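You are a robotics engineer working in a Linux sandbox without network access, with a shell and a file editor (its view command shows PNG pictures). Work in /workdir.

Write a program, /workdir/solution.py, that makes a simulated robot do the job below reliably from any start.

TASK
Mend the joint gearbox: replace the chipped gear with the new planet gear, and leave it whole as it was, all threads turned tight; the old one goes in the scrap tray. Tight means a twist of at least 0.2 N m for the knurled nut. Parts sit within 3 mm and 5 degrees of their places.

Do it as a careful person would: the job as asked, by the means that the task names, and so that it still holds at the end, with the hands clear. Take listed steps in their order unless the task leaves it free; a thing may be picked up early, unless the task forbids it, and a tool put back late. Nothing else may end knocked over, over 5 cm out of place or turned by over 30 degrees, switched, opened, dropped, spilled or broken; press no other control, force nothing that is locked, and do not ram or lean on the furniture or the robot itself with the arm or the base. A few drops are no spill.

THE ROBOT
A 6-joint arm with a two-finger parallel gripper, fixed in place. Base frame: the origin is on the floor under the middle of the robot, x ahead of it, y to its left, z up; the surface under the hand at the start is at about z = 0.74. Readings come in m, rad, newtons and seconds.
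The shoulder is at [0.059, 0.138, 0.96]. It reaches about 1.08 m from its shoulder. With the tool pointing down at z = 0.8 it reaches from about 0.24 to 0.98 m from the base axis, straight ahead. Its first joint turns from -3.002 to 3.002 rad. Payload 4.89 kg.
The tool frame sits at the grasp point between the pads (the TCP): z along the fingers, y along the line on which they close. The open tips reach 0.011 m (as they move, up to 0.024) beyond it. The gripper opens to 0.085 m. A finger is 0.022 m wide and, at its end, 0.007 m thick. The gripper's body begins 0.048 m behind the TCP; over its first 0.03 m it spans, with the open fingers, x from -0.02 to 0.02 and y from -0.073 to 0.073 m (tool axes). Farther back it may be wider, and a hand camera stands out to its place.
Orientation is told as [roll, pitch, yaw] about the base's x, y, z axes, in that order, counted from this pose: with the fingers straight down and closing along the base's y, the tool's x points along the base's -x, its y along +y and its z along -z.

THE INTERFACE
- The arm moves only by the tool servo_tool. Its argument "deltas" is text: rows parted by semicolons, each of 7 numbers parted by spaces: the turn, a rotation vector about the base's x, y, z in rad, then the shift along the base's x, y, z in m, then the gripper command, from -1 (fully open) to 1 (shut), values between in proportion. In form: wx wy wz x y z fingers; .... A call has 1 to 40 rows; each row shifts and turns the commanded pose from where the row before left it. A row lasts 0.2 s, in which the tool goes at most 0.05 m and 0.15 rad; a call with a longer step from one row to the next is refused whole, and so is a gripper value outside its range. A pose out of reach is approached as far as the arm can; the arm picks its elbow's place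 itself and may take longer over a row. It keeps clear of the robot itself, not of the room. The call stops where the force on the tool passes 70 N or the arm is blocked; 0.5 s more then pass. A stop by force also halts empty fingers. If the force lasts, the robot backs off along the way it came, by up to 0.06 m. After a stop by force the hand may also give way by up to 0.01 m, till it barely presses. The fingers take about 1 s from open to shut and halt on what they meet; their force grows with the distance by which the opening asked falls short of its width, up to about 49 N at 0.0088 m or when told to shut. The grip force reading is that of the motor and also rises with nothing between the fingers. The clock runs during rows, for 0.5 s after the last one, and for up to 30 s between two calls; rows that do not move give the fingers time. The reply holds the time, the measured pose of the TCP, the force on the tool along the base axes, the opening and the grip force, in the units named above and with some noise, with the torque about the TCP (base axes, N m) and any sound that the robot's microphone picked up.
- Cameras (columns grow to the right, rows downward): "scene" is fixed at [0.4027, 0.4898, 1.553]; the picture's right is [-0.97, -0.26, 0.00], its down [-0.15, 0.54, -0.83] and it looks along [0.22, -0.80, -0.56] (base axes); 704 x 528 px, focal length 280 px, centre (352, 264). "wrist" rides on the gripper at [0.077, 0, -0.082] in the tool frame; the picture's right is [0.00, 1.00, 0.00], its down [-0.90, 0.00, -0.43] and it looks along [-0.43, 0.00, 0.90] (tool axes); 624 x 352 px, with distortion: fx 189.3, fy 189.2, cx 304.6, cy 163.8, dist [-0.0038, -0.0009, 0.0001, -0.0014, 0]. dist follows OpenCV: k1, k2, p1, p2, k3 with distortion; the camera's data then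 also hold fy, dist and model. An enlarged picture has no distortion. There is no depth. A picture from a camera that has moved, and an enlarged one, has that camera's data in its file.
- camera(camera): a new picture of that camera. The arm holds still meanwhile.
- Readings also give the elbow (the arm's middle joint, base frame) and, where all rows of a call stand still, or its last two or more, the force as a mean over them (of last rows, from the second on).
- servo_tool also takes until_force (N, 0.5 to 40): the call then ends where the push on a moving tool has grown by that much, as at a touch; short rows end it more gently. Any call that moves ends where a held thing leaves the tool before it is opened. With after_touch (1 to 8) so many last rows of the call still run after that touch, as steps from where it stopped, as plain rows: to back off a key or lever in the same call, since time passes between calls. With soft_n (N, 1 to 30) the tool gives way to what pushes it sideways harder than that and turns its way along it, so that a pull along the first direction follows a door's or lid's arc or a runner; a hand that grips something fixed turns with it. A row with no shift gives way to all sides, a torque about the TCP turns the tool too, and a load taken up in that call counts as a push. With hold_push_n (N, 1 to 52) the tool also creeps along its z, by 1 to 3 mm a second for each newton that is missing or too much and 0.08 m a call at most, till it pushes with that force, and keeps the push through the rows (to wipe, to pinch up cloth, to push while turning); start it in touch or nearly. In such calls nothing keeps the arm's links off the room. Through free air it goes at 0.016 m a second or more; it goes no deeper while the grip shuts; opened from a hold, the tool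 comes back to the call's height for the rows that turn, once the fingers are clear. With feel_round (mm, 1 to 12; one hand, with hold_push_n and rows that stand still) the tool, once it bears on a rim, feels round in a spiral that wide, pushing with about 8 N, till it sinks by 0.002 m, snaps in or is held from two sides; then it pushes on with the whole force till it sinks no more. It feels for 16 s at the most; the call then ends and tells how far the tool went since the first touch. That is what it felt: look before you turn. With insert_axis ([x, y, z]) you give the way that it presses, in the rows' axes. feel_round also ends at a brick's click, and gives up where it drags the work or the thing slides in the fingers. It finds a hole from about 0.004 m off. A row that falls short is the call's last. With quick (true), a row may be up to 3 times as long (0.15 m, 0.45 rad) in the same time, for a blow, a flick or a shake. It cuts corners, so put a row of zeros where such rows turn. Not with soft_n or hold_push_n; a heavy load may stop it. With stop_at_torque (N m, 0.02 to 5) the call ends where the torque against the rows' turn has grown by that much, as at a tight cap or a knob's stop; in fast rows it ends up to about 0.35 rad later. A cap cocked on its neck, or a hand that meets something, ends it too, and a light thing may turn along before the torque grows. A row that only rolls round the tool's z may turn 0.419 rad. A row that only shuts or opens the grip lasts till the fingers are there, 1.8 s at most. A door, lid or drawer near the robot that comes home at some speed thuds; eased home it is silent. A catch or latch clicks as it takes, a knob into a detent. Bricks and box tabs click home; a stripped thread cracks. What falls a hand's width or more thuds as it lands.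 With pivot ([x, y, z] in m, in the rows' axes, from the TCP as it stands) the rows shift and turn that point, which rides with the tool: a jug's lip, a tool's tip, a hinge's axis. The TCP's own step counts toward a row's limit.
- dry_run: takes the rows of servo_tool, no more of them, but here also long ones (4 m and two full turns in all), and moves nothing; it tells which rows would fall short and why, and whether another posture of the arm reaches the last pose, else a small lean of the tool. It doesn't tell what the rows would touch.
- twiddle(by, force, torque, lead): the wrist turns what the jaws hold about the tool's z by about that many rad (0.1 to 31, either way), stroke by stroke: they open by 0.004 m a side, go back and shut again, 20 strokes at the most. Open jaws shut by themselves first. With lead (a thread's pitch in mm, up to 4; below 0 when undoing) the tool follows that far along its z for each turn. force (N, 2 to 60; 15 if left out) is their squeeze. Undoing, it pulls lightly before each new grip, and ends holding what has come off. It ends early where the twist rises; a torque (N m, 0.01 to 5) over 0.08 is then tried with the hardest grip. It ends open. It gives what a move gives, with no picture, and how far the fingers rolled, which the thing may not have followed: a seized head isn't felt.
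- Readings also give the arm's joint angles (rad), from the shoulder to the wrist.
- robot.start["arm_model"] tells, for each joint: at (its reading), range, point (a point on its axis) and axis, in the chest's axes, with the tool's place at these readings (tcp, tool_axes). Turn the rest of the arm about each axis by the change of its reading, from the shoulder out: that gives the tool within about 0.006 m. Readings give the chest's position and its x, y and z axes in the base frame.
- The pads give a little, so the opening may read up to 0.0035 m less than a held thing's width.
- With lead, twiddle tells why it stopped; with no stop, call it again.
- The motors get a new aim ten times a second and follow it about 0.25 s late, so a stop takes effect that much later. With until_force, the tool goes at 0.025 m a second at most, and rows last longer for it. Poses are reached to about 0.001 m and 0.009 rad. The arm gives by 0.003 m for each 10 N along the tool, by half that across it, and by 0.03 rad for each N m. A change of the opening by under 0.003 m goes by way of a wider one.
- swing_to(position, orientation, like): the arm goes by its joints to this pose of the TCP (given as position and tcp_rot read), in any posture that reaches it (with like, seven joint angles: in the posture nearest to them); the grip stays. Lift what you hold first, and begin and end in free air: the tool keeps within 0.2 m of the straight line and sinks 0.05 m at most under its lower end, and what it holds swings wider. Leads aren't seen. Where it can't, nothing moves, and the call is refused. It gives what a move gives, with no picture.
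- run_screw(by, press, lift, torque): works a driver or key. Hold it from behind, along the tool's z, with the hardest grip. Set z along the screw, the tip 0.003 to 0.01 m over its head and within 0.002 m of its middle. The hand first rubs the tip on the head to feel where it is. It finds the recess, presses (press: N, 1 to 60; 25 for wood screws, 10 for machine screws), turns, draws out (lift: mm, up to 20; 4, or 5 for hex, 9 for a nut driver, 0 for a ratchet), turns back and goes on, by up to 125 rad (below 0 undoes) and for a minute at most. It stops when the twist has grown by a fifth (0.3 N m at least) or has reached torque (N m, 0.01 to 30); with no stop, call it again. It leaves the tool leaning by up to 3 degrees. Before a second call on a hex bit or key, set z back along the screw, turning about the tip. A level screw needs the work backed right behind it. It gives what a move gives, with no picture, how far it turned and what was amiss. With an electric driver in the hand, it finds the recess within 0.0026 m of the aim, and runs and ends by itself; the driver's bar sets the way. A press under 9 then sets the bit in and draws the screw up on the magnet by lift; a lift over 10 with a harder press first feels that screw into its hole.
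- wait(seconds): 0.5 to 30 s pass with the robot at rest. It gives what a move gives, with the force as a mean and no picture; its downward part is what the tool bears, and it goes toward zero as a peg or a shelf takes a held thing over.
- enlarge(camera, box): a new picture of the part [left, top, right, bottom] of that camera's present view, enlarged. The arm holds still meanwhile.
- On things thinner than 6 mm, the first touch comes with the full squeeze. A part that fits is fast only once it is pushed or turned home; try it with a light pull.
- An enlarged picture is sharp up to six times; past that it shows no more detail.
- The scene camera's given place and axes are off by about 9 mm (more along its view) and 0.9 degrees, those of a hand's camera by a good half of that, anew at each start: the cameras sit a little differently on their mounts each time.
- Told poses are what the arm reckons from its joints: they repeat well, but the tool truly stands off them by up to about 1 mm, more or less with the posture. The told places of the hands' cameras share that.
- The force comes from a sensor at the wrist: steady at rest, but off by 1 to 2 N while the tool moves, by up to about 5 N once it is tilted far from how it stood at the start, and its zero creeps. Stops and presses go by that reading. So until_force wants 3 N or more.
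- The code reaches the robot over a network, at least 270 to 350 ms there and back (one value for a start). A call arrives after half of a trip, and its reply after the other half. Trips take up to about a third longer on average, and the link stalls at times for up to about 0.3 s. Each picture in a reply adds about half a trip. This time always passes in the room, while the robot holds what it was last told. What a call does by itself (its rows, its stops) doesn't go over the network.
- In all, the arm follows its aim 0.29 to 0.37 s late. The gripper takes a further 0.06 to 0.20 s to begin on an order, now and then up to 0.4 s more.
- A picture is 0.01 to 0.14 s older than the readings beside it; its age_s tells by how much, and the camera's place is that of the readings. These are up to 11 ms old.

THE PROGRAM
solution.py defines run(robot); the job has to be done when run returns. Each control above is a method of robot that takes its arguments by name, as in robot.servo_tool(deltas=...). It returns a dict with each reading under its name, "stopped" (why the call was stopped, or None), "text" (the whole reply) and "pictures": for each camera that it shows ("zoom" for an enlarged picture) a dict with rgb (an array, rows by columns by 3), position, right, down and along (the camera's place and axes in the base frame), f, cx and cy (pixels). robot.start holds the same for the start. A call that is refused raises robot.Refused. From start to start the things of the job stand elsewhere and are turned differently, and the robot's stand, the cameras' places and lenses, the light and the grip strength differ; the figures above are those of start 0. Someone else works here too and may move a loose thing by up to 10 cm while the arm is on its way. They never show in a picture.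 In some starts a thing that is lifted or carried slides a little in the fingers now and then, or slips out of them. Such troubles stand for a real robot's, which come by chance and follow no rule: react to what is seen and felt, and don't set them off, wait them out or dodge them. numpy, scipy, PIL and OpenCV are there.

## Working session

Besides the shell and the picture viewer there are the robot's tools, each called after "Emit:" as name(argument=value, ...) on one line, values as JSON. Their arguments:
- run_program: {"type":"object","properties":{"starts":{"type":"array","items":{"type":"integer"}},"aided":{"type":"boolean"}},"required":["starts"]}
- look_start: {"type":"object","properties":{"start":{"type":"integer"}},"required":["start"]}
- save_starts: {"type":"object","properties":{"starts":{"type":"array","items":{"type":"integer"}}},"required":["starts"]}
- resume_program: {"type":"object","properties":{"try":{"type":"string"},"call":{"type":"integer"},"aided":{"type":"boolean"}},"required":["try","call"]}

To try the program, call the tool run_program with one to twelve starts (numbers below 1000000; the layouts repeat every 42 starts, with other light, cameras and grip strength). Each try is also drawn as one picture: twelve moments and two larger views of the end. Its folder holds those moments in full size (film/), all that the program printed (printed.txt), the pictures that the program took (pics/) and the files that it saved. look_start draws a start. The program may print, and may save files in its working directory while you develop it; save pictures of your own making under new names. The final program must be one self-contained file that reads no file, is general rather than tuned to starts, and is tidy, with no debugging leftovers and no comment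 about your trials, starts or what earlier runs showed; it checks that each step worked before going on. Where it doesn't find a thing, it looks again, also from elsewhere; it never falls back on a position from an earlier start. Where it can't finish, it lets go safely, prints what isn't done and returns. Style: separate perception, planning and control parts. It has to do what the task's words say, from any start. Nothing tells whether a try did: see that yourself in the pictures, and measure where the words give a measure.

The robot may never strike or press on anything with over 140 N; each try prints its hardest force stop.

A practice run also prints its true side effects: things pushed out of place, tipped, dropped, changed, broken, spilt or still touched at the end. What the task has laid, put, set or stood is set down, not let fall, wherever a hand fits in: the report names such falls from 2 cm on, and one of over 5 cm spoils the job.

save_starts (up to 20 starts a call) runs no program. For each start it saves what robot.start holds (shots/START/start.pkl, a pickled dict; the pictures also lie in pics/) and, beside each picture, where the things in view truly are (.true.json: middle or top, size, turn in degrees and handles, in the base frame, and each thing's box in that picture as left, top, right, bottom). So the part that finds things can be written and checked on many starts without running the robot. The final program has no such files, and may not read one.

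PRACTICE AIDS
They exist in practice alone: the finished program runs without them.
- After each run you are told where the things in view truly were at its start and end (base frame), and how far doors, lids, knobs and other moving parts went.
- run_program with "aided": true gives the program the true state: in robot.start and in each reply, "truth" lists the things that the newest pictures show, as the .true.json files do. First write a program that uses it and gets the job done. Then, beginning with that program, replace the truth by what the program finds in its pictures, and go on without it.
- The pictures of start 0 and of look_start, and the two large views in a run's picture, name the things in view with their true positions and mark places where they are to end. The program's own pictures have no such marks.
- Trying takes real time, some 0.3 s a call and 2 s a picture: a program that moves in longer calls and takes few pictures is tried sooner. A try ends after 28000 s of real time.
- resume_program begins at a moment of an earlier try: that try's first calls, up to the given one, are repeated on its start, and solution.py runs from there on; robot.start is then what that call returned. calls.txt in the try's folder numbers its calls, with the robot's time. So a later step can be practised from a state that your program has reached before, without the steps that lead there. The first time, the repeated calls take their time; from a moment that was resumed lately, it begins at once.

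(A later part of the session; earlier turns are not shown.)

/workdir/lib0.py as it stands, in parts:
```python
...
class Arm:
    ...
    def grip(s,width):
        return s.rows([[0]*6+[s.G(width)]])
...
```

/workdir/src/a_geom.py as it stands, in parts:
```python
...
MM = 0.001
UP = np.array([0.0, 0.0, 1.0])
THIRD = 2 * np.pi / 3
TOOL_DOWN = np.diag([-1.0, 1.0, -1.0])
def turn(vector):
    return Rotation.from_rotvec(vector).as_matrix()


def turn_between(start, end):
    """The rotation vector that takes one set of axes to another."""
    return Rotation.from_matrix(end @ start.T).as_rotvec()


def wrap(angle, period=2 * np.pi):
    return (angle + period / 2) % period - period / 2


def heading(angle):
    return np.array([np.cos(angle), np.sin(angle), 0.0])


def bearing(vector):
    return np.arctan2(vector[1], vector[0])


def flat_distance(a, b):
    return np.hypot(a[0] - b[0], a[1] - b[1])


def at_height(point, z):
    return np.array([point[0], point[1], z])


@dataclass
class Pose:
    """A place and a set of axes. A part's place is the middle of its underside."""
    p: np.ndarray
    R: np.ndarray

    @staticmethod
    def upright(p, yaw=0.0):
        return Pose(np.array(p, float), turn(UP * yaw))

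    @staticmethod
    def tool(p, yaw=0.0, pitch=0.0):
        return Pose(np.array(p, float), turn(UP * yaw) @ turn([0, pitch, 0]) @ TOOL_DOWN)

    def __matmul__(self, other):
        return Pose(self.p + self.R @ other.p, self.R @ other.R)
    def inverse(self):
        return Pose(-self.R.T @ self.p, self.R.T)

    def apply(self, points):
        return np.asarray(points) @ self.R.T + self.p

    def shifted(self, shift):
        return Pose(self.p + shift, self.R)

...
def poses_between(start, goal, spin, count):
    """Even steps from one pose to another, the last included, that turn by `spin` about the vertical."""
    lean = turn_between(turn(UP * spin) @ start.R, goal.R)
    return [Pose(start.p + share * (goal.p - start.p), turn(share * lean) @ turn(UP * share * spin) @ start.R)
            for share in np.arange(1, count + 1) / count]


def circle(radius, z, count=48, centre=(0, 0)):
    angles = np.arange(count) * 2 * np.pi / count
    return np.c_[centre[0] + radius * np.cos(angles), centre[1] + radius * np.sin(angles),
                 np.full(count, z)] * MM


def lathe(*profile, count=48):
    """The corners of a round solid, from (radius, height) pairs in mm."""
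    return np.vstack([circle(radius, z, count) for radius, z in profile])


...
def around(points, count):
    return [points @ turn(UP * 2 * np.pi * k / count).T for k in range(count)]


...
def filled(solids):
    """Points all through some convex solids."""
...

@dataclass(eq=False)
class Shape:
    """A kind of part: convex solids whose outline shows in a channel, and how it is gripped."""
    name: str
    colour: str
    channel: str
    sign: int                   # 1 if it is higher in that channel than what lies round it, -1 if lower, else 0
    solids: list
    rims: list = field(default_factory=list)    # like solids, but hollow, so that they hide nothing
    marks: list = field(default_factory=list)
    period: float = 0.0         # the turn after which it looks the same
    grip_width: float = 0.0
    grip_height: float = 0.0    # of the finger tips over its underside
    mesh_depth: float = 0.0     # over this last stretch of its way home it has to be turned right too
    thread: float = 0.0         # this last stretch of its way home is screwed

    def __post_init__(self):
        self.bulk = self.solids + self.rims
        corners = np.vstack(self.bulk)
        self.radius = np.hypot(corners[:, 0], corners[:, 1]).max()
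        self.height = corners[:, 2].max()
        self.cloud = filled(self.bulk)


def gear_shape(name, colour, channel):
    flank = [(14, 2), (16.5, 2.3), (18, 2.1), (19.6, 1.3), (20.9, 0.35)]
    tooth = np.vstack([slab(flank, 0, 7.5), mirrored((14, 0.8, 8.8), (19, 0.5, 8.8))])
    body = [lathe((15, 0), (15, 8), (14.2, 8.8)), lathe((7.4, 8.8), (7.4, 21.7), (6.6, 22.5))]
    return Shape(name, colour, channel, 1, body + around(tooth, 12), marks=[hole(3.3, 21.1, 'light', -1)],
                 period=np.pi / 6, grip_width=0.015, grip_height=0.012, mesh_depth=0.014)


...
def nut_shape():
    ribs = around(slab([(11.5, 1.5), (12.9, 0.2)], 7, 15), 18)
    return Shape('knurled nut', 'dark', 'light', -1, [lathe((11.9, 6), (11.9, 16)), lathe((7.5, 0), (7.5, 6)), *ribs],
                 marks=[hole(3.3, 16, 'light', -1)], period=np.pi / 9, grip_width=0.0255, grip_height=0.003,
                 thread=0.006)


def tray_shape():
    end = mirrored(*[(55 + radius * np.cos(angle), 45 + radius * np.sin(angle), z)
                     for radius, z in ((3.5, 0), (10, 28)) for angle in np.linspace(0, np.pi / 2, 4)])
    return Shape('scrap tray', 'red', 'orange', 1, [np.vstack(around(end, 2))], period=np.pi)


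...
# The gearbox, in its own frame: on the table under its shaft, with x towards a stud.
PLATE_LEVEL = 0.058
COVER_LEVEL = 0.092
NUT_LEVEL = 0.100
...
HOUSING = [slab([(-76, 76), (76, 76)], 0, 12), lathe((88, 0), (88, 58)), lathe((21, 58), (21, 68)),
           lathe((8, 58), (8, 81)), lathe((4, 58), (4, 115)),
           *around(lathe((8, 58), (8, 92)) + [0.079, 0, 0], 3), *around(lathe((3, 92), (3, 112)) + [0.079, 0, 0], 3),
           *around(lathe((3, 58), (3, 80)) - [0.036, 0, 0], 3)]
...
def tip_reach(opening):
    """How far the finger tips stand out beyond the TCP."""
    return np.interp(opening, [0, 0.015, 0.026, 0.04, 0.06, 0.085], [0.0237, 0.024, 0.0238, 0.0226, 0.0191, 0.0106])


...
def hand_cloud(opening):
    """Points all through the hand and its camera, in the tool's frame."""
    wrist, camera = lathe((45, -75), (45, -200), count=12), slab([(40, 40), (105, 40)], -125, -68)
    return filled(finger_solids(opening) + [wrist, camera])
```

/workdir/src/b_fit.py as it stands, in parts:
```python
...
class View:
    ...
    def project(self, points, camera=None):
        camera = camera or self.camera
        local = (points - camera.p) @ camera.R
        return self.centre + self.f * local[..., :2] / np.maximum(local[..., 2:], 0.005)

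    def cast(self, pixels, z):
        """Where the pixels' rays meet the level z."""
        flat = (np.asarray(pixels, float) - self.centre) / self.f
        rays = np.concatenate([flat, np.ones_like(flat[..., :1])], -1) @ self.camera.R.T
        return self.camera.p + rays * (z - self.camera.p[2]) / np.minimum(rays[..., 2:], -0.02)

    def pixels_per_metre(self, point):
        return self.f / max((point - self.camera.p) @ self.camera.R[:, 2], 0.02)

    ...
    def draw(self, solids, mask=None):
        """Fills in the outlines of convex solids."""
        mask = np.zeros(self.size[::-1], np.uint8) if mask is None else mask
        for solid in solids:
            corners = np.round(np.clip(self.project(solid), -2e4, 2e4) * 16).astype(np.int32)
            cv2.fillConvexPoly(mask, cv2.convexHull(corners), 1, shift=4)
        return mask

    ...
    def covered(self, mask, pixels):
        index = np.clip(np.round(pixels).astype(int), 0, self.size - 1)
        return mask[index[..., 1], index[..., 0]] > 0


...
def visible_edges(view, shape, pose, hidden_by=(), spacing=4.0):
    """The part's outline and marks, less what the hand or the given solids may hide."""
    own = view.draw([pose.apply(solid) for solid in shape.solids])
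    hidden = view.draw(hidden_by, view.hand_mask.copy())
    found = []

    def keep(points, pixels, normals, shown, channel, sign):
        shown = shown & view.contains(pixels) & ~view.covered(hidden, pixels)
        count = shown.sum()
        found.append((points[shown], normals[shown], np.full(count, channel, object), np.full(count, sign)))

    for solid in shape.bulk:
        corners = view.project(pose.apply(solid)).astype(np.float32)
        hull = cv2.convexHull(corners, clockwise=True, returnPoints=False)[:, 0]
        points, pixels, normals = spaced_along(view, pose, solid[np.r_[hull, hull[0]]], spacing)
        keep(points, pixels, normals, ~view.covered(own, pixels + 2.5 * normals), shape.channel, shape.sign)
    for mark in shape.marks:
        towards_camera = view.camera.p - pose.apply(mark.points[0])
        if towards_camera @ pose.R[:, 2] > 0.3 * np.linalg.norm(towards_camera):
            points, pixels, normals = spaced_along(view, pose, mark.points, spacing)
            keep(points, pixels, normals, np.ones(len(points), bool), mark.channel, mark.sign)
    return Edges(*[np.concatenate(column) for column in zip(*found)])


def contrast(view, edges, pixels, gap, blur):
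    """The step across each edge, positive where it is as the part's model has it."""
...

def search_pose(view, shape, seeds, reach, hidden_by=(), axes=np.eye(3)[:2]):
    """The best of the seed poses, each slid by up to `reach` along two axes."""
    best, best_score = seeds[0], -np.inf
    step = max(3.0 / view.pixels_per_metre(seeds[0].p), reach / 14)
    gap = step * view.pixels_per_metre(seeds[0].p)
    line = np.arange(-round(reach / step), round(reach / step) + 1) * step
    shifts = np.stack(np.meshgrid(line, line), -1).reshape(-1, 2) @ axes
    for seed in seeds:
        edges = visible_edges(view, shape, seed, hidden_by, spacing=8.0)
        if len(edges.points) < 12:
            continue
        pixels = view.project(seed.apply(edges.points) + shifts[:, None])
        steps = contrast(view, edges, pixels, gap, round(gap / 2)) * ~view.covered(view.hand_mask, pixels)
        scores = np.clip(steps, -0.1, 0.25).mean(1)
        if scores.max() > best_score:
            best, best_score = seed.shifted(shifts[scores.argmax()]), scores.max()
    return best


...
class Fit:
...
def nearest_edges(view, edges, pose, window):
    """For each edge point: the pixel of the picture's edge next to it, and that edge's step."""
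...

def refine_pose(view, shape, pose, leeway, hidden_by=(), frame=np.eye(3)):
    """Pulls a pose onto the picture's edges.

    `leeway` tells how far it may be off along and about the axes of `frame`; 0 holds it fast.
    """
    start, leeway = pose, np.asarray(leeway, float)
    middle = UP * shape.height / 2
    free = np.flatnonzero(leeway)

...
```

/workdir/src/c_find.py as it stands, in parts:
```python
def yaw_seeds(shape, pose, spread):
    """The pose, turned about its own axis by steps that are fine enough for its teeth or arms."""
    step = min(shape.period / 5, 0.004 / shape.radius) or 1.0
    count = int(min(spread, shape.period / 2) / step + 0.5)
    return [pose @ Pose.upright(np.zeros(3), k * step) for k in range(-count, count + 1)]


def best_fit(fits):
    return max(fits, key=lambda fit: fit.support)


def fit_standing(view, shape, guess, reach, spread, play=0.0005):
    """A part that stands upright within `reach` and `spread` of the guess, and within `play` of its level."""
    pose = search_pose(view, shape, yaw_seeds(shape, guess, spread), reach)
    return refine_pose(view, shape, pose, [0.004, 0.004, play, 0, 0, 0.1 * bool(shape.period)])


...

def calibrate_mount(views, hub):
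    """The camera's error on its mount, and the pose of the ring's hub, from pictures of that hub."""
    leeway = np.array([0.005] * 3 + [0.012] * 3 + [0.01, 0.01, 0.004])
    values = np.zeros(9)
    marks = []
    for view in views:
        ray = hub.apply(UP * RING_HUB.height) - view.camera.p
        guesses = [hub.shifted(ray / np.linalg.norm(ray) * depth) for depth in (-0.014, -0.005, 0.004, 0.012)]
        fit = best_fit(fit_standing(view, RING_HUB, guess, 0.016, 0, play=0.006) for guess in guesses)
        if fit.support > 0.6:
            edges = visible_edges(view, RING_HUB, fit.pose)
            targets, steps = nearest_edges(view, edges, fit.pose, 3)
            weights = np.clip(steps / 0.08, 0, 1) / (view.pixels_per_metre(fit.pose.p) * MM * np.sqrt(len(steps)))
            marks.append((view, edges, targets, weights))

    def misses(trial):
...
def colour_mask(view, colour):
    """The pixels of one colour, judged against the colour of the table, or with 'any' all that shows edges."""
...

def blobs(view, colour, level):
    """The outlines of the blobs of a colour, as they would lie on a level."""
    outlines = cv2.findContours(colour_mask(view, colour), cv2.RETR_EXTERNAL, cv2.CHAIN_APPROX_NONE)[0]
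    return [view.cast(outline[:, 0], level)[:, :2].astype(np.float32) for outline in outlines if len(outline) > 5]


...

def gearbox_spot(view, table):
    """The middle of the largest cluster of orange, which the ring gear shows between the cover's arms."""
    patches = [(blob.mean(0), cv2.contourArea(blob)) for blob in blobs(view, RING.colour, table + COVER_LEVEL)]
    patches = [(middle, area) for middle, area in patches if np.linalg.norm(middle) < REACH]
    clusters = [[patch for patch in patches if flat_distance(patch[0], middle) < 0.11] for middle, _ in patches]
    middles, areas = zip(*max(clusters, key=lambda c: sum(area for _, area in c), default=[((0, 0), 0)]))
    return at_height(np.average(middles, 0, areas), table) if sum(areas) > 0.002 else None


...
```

View /workdir/v/a.png

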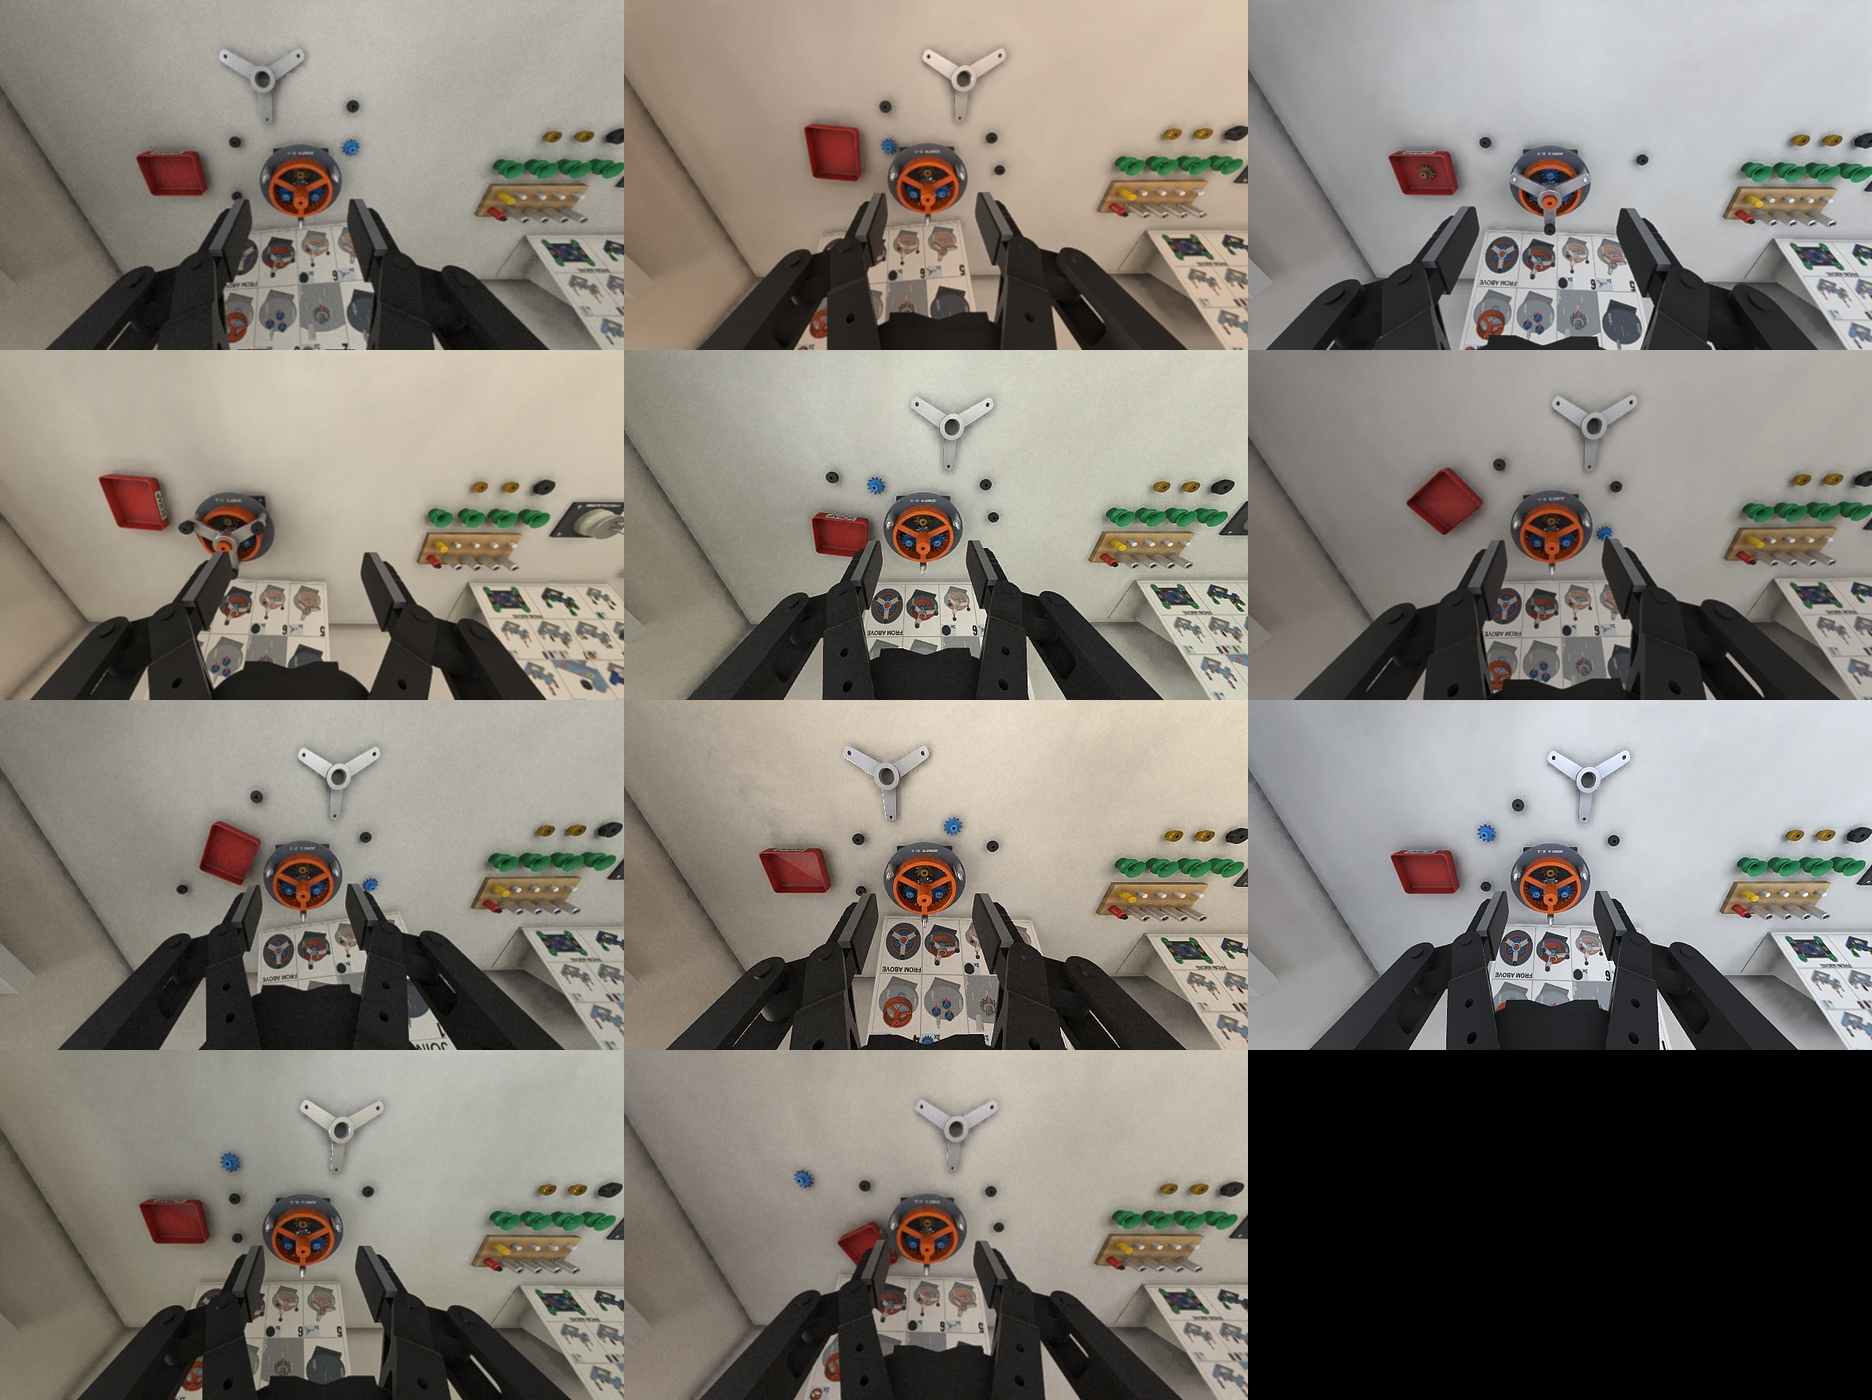

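```bash
cd /workdir && cp -r src src_v1 && python3 - <<'E'
def sub(path,old,new,cnt=1):
    s=open(path).read(); assert s.count(old)>=1,(path,old); open(path,'w').write(s.replace(old,new,cnt))
def between(path,a,b,new):
    s=open(path).read(); i=s.index(a); j=s.index(b,i) if b else len(s); open(path,'w').write(s[:i]+new+s[j:])
g='src/a_geom.py'
sub(g,'''def flat_distance(''','''def unit(vector):
    return vector / np.linalg.norm(vector)


def flat_distance(''')
between(g,'@dataclass\nclass Mark','@dataclass(eq=False)\nclass Shape','''@dataclass
class Mark:
    """A line on a part's face. Its channel is higher on its left (sign 1), lower (-1) or either (0)."""
    points: np.ndarray
    channel: str
    sign: int
    side: int       # 1 on top, -1 underneath


def hole(radius, z, channel, sign, centre=(0, 0)):
    points, side = circle(radius, z, 40, centre), 1 if z > 0 else -1
    return Mark(np.vstack([points, points[:1]])[::side], channel, sign, side)


''')
sub(g,'''    thread: float = 0.0 ''','''    waist: tuple = None         # the height and width at which a small part is gripped when it has toppled
    thread: float = 0.0 ''')
sub(g,'''        self.cloud = filled(self.bulk)
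''','''        self.cloud = filled(self.bulk)

    def middle(self, pose):
        return pose.apply(UP * self.height / 2)

    def resting(self, axes, place):
        """The pose in which it lies on a place, turned in a given way."""
        p = place - axes @ UP * self.height / 2
        return Pose(at_height(p, place[2] - (self.cloud @ axes[2]).min()), axes)
''')
sub(g,'''    return Shape(name, colour, channel, 1, body + around(tooth, 12), marks=[hole(3.3, 21.1, 'light', -1)],
                 period=np.pi / 6, grip_width=0.015, grip_height=0.012, mesh_depth=0.014)''',
'''    marks = [hole(3.3, 21.1, 'light', -1), hole(3.3, 0, 'light', -1)]
    return Shape(name, colour, channel, 1, body + around(tooth, 12), marks=marks, period=np.pi / 6,
                 grip_width=0.015, grip_height=0.012, mesh_depth=0.014, waist=(0.004, 0.0405))''')
between(g,"    return Shape('knurled nut'","\n\ndef tray_shape",'''    body = [lathe((11.9, 6), (11.9, 16)), lathe((7.5, 0), (7.5, 6))]
    marks = [hole(3.3, 16, 'light', -1), hole(3.3, 0, 'light', -1)]
    return Shape('knurled nut', 'dark', 'light', -1, body + ribs, marks=marks, period=np.pi / 9,
                 grip_width=0.0255, grip_height=0.003, waist=(0.011, 0.0255), thread=0.006)
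''')
sub(g,"PLATE_LEVEL = 0.058\n","PLATE_RADIUS = 0.088\nPLATE_LEVEL = 0.058\n")
sub(g,"lathe((45, -75), (45, -200), count=12)","lathe((42, -78), (42, -260), count=12)")

b='src/b_fit.py'
sub(b,"if towards_camera @ pose.R[:, 2] > 0.3 * np.linalg.norm(towards_camera):","if mark.side * unit(towards_camera) @ pose.R[:, 2] > 0.3:")
between(b,'def search_pose','@dataclass\nclass Fit','''def search_poses(view, shape, seeds, reach, hidden_by=(), axes=np.eye(3)[:2]):
    """The seed poses, each slid by up to `reach` along two axes to where it fits best; the best first."""
    step = max(3.0 / view.pixels_per_metre(seeds[0].p), reach / 14)
    gap = step * view.pixels_per_metre(seeds[0].p)
    line = np.arange(-round(reach / step), round(reach / step) + 1) * step
    shifts = np.stack(np.meshgrid(line, line), -1).reshape(-1, 2) @ axes
    scored = [(-np.inf, seeds[0])]
    for seed in seeds:
        edges = visible_edges(view, shape, seed, hidden_by, spacing=8.0)
        if len(edges.points) >= 12:
            pixels = view.project(seed.apply(edges.points) + shifts[:, None])
            steps = contrast(view, edges, pixels, gap, round(gap / 2)) * ~view.covered(view.hand_mask, pixels)
            scores = np.clip(steps, -0.1, 0.25).mean(1)
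            scored.append((scores.max(), seed.shifted(shifts[scores.argmax()])))
    return [pose for _, pose in sorted(scored, key=lambda entry: -entry[0])]


''')
between(b,'def refine_pose',None,'''def refine_pose(views, shape, pose, leeway, hidden_by=(), frame=np.eye(3)):
    """Pulls a pose onto the edges in some pictures.

    `leeway` tells how far it may be off along and about the axes of `frame`; 0 holds it fast.
    """
    start, leeway = pose, np.asarray(leeway, float)
    free = np.flatnonzero(leeway)

    def posed(values):
        change = np.zeros(6)
        change[free] = values * leeway[free]
        axes = turn(frame @ change[3:]) @ start.R
        return Pose(shape.middle(start) + frame @ change[:3] - axes @ UP * shape.height / 2, axes)

    def misses(values):
        trial = posed(values)
        return np.concatenate([np.sum((view.project(trial.apply(edges.points)) - targets) * edges.normals, 1)
                               for view, edges, targets in zip(views, outlines, all_targets)])

    values = np.zeros(len(free))
    for window in (9, 7, 5, 4, 3, 3):
        outlines = [visible_edges(view, shape, pose, hidden_by) for view in views]
        if min(len(edges.points) for edges in outlines) < 20:
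            return Fit(pose, 0.0)
        all_targets, steps = zip(*[nearest_edges(view, edges, pose, window) for view, edges in zip(views, outlines)])
        steps = np.concatenate(steps)
        for _ in range(3):
            miss = misses(values)
            slopes = np.stack([(misses(values + 1e-3 * nudge) - miss) / 1e-3 for nudge in np.eye(len(free))], 1)
            weights = 0.1 * np.clip(steps / 0.08, 0, 1) / (1 + (miss / (0.35 * window)) ** 2) ** 2
            values = values - np.linalg.solve(slopes.T * weights @ slopes + np.eye(len(free)),
                                              slopes.T * weights @ miss + values)
        pose = posed(values)
    tolerance = max(1.5, 0.4 * MM * views[0].pixels_per_metre(pose.p))
    return Fit(pose, float(np.mean((np.abs(misses(values)) < tolerance) & (steps > 0.025))))
''')
c='src/c_find.py'
between(c,'def fit_standing','def calibrate_mount','''def fit_standing(view, shape, guess, reach, spread, play=0.0005, hidden_by=()):
    """A part that stands upright within `reach` and `spread` of the guess, and within `play` of its level."""
    pose = search_poses(view, shape, yaw_seeds(shape, guess, spread), reach, hidden_by)[0]
    return refine_pose([view], shape, pose, [0.004, 0.004, play, 0, 0, 0.1 * bool(shape.period)], hidden_by)


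def fit_held(view, shape, guess):
    """A part between the pads, which may have slid along them or swivelled between them."""
    axes = view.tool.R
    seeds = yaw_seeds(shape, guess, 0.002 / shape.radius)
    pose = search_poses(view, shape, seeds, 0.008, axes=axes.T[[0, 2]])[0]
    return refine_pose([view], shape, pose, [0.003, 0.001, 0.003, 0.005, 0.04, 0.06], frame=axes)


def attitudes(shape, yaw):
    """Sets of axes spread over the ways in which a part may lie: a small one may topple, a large one only lean."""
    step, steepest = (np.pi / 8, np.pi) if shape.waist else (0.25, 0.5)
    count = round(shape.period * shape.radius / 0.004) if shape.waist else 12
    spins = [turn(UP * (yaw + wrap(k * shape.period / count, shape.period))) for k in range(count)]
    leans = [turn(heading(angle) * tilt) for tilt in np.arange(0, steepest + 0.01, step)
             for angle in np.linspace(0, 2 * np.pi, max(1, round(2 * np.pi * np.sin(tilt) / step)), endpoint=False)]
    return [lean @ spin for lean in leans for spin in spins]


def fit_fallen(views, shape, places, yaw, reach):
    """A part that lies in any way near one of some places, from two pictures taken from different sides."""
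    leeway = [0.006] * 3 + [0.15] * 3
    seeds = [shape.resting(axes, place) for place in places for axes in attitudes(shape, yaw)]
    fits = []
    for first, second in (views, views[::-1]):
        for pose in search_poses(first, shape, seeds, reach)[:6]:
            pose = refine_pose([first], shape, pose, leeway).pose
            ray = unit(shape.middle(pose) - first.camera.p)
            pose = search_poses(second, shape, [pose], 0.02, axes=np.array([ray, 0 * ray]))[0]
            fits.append(refine_pose(views, shape, pose, leeway))
    return refine_pose(views, shape, best_fit(fits).pose, leeway)


''')
sub(c,"hub.shifted(ray / np.linalg.norm(ray) * depth)","hub.shifted(unit(ray) * depth)")
between(c,'def blobs','def gearbox_spot','''def blobs(view, colour, level, known=()):
    """The outlines of the blobs of a colour, as they would lie on a level, less what the known solids cover."""
    mask = colour_mask(view, colour) * (cv2.dilate(view.draw(known), np.ones((3, 3), np.uint8)) == 0)
    outlines = cv2.findContours(mask, cv2.RETR_EXTERNAL, cv2.CHAIN_APPROX_NONE)[0]
    return [view.cast(outline[:, 0], level)[:, :2].astype(np.float32) for outline in outlines if len(outline) > 5]


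def spots(view, shape, level, known=()):
    """Where blobs of a part's colour and about its size stand on a level."""
    circles = [cv2.minEnclosingCircle(blob) for blob in blobs(view, shape.colour, level + shape.height / 2, known)]
    return [at_height(middle, level) for middle, radius in circles if 0.5 < radius / shape.radius < 1.9]


''')
E
cat > src/d_plan.py <<'E'


# ======================================================================================
# Planning: what lies where, how to grip it, where to park it, and which way to carry it
# ======================================================================================

JAW_ROOM = 0.012        # by how much the jaws open wider than a part
MAX_YAW = 2.1
PITCH_RANGE = (-0.45, 0.95)     # near the table; a pitch below 0 lowers the hand's camera
OVERVIEWS = [(-0.11, 0, 0.35), (0.03, 0, 0.31), (-0.04, -0.17, 0.33), (-0.04, 0.17, 0.33)]


@dataclass(eq=False)
class Part:
    shape: Shape
    pose: Pose              # where it was last seen or put
    seat: Pose = None       # where it belongs in the gearbox
    seat_yaw: float = 0.0   # how the hand stands to put it there
    adrift: bool = False    # it has fallen or toppled since

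    @property
    def solids(self):
        return [self.pose.apply(solid) for solid in self.shape.bulk]


@dataclass
class Bench:
    gearbox: Pose
    parts: list = field(default_factory=list)
    points: np.ndarray = None   # places on the table,
    room: np.ndarray = None     # and how much bare table was seen round each

    @property
    def level(self):
        return self.gearbox.p[2]

    def add(self, shape, pose):
        self.parts.append(Part(shape, pose))
        return self.parts[-1]

    def others(self, part):
        return [other for other in self.parts if other is not part and not other.adrift]

    def solids(self, without=None):
        housing = [self.gearbox.apply(solid) for solid in HOUSING]
        return housing + [solid for part in self.others(without) for solid in part.solids]

    def distance_out(self, point):
        return flat_distance(point, self.gearbox.p)

    def rule_out(self, spot, radius):
        self.room = np.minimum(self.room, np.linalg.norm((self.points - spot)[:, :2], axis=1) - radius)


class Relief:
    """The heights of the known things as seen from above, each grown sideways by a margin."""
    CELL = 0.002
    SIZE = 700

    def __init__(self, bench, margin, without=None):
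        self.corner = bench.gearbox.p[:2] - self.CELL * self.SIZE / 2
        heights = np.full((self.SIZE, self.SIZE), bench.level, np.float32)
        for solid in sorted(bench.solids(without), key=lambda solid: solid[:, 2].max()):
            cv2.fillConvexPoly(heights, cv2.convexHull(self.cells(solid)), float(solid[:, 2].max()))
        width = 2 * round(margin / self.CELL) + 1
        self.heights = cv2.dilate(heights, cv2.getStructuringElement(cv2.MORPH_ELLIPSE, (width, width)))

    def cells(self, points):
        return np.clip(np.round((points[:, :2] - self.corner) / self.CELL), 0, self.SIZE - 1).astype(np.int32)

    def headroom(self, points):
        columns, rows = self.cells(points).T
        return np.min(points[:, 2] - self.heights[rows, columns])

    def clearing_height(self, start, goal, cloud):
        """The least height of the TCP at which the cloud that it carries gets from one pose to another."""
        spin = goal.tool_yaw - start.tool_yaw
        count = 1 + int(flat_distance(start.p, goal.p) / 0.008 + np.linalg.norm(turn_between(start.R, goal.R)) / 0.05)
        way = [start, *poses_between(start, goal, spin, count)]
        return max(pose.p[2] - self.headroom(pose.apply(cloud)) for pose in way)


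@dataclass
class Grasp:
    pose: Pose
    width: float
    square: bool    # the hand stands along the part's axis, as it must to put it in


def grasp_options(part, yaw):
    """Groups of ways to grip a part, the best first; within a group, those nearest to `yaw` first."""
    shape, pose = part.shape, part.pose
    yaws = sorted(wrap(yaw + np.arange(-15, 16) * 0.2), key=lambda other: abs(other - yaw))
    lean = bearing(pose.R[:, 2])

    def hand(point, depth, yaw, pitch, width):
        return Pose.tool(point, yaw, pitch) @ Pose.upright(UP * (depth - tip_reach(width)))

    if pose.tilt < 0.6:
        base = Pose(pose.p, turn(heading(lean + np.pi / 2) * pose.tilt))
        for pitch in (0, 0.3, -0.3, 0.6):
            tips = UP * (shape.grip_height + 0.009 * abs(np.sin(pitch)))
            yield [Grasp(base @ hand(tips, 0, other, pitch, shape.grip_width), shape.grip_width, pitch == 0)
                   for other in yaws]
    elif shape.waist:
        waist, width = pose.apply(UP * shape.waist[0]), shape.waist[1]
        height = waist[2] - pose.apply(shape.cloud)[:, 2].min()
        for pitch, side in ((PITCH_RANGE[0], np.pi), (0, np.pi), (0, 0), (0.45, np.pi), (0.45, 0), (PITCH_RANGE[0], 0)):
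            depth = min((height - 0.0025 - 0.008 * abs(np.sin(pitch))) / np.cos(pitch), 0.008)
            yield [Grasp(hand(waist, depth, other, pitch, width), width, False)
                   for other in (yaws if pose.tilt > 2.95 else [lean + side])]


def plan_grasp(bench, part, yaw):
    """The best way to grip a part that the things round it allow."""
    reliefs = [Relief(bench, margin, without=part) for margin in (0.008, 0.004, 0.0)]
    for group in grasp_options(part, yaw):
        cloud = hand_cloud(group[0].width + JAW_ROOM)
        for relief in reliefs:
            for grasp in group:
                if abs(grasp.pose.tool_yaw) <= MAX_YAW and relief.headroom(grasp.pose.apply(cloud)) > 0.0005:
                    return grasp
    return None


def plan_lift(bench, part, hand, square):
    """Where the hand first takes a part: off its support, out from under the gearbox's plate, and level."""
    middle = part.shape.middle(part.pose)
    if middle[2] > bench.level + PLATE_LEVEL:
        shift = UP * 0.03
    else:
        overhang = max(PLATE_RADIUS + part.shape.radius + 0.005 - bench.distance_out(middle), 0)
        shift = UP * 0.012 + overhang * heading(bearing(middle - bench.gearbox.p))
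    if not square:
        return hand.shifted(shift)
    return Pose.tool(hand.p + shift + UP * part.shape.radius * np.sin(part.pose.tilt), hand.tool_yaw)


def plan_route(bench, start, goal):
    """Poses on the way from one pose to another that go round the gearbox, where a small part would get lost."""
    centre = bench.gearbox.p
    first = bearing(start.p - centre)
    sweep = wrap(bearing(goal.p - centre) - first)
    count = 1 + int(abs(sweep) / 0.5)
    way = poses_between(start, goal, goal.tool_yaw - start.tool_yaw, count)
    for share, pose in zip(np.arange(1, count) / count, way):
        radius = np.clip(bench.distance_out(pose.p), PLATE_RADIUS + 0.03, None)
        pose.p = at_height(centre + radius * heading(first + share * sweep), pose.p[2])
    return way


def plan_seating(part, grip):
    """The hand's pose with a held part in its seat; a small part goes in whichever way looks the same."""
    goal = part.seat @ grip.inverse()
    if part.shape.period < THIRD:
        spin = part.seat_yaw - goal.tool_yaw
        spin -= wrap(spin, part.shape.period) if part.shape.mesh_depth else 0
        goal = part.seat @ Pose.upright(np.zeros(3), spin) @ grip.inverse()
    return goal


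def plan_parking(bench, part):
    """Bare places for a part, with room for the hand; first those that are near and on its side of the gearbox."""
    centre, radius, points, room = bench.gearbox.p, part.shape.radius, bench.points, bench.room
    for other in bench.others(part):
        room = np.minimum(room, np.linalg.norm((points - other.pose.p)[:, :2], axis=1) - other.shape.radius)
    spare = room - max(radius + 0.02, 0.045)
    usable = ((spare > 0) & (np.linalg.norm(points - centre, axis=1) > max(radius + 0.13, 0.17))
              & ((points - centre) @ heading(bearing(centre)) < 0.05) & (np.hypot(*points[:, :2].T) > 0.36))
    points, origin = points[usable], at_height(part.pose.p, bench.level)
    ways = origin + np.linspace(0, 1, 30)[:, None, None] * (points - origin)
    share_over_gearbox = np.mean(np.linalg.norm(ways - centre, axis=-1) < 0.1, 0)
    cost = np.linalg.norm(points - origin, axis=1) * (1 + 3 * share_over_gearbox) - 2 * np.minimum(spare[usable], 0.025)
    return points[np.argsort(cost)[::20]]


def plan_set_down(bench, part, grip, width, yaw, spots):
    """The hand's pose with a held part on the first spot that has room, as upright as the hand can bring it.

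    A hand that has to lean for that leans away from the back of the table.
    """
    axis = TOOL_DOWN @ grip.R[:, 2]
    pitch = np.clip(wrap(-np.arctan2(axis[0], axis[2]) - 0.55) + 0.55, *PITCH_RANGE)
    yaws = [yaw, 0.0] if abs(pitch) < 0.35 else [MAX_YAW, -MAX_YAW, 1.6, -1.6]
    lowest = np.vstack([grip.apply(part.shape.cloud), hand_cloud(width)])
    cloud, relief = hand_cloud(width + JAW_ROOM), Relief(bench, 0.015, without=part)
    for spot in spots:
        for other in yaws:
            axes = Pose.tool(spot, other, pitch).R
            goal = Pose(at_height(spot - axes @ part.shape.middle(grip), spot[2] - (lowest @ axes[2]).min()), axes)
            if relief.headroom(goal.apply(cloud)) > -0.001:
                return goal
    return None


def calibration_poses(hub_top):
    """Poses from which the camera sees the ring's hub from near and far and from all sides."""
    stances = [((0, 0, 0.11), 0, 0), ((0.06, 0, 0.05), 0, 0), ((0.01, 0, 0.06), 1.4, 0.3), ((0, 0, 0.04), 2.0, 0),
               ((0.03, 0.06, 0.07), 0.5, 0), ((0, 0, 0.04), -2.0, 0), ((0.01, 0, 0.06), -1.4, 0.3), ((0, 0, 0.04), 0, 0)]
    return [Pose.tool(hub_top, yaw, pitch) @ Pose.upright(-np.array(offset)) for offset, yaw, pitch in stances]


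def inspection_poses(bench, shape, place):
    """Two poses, well above whatever lies on a place, from which the gearbox does not hide it."""
    inwards = np.clip(bearing(bench.gearbox.p - place), -1.4, 1.4) if bench.distance_out(place) > 0.05 else 0.0
    return [Pose.tool(place + UP * (0.04 + 1.6 * shape.radius), inwards + side) for side in (-0.7, 0.7)]
E
```

```text
(no output)
```

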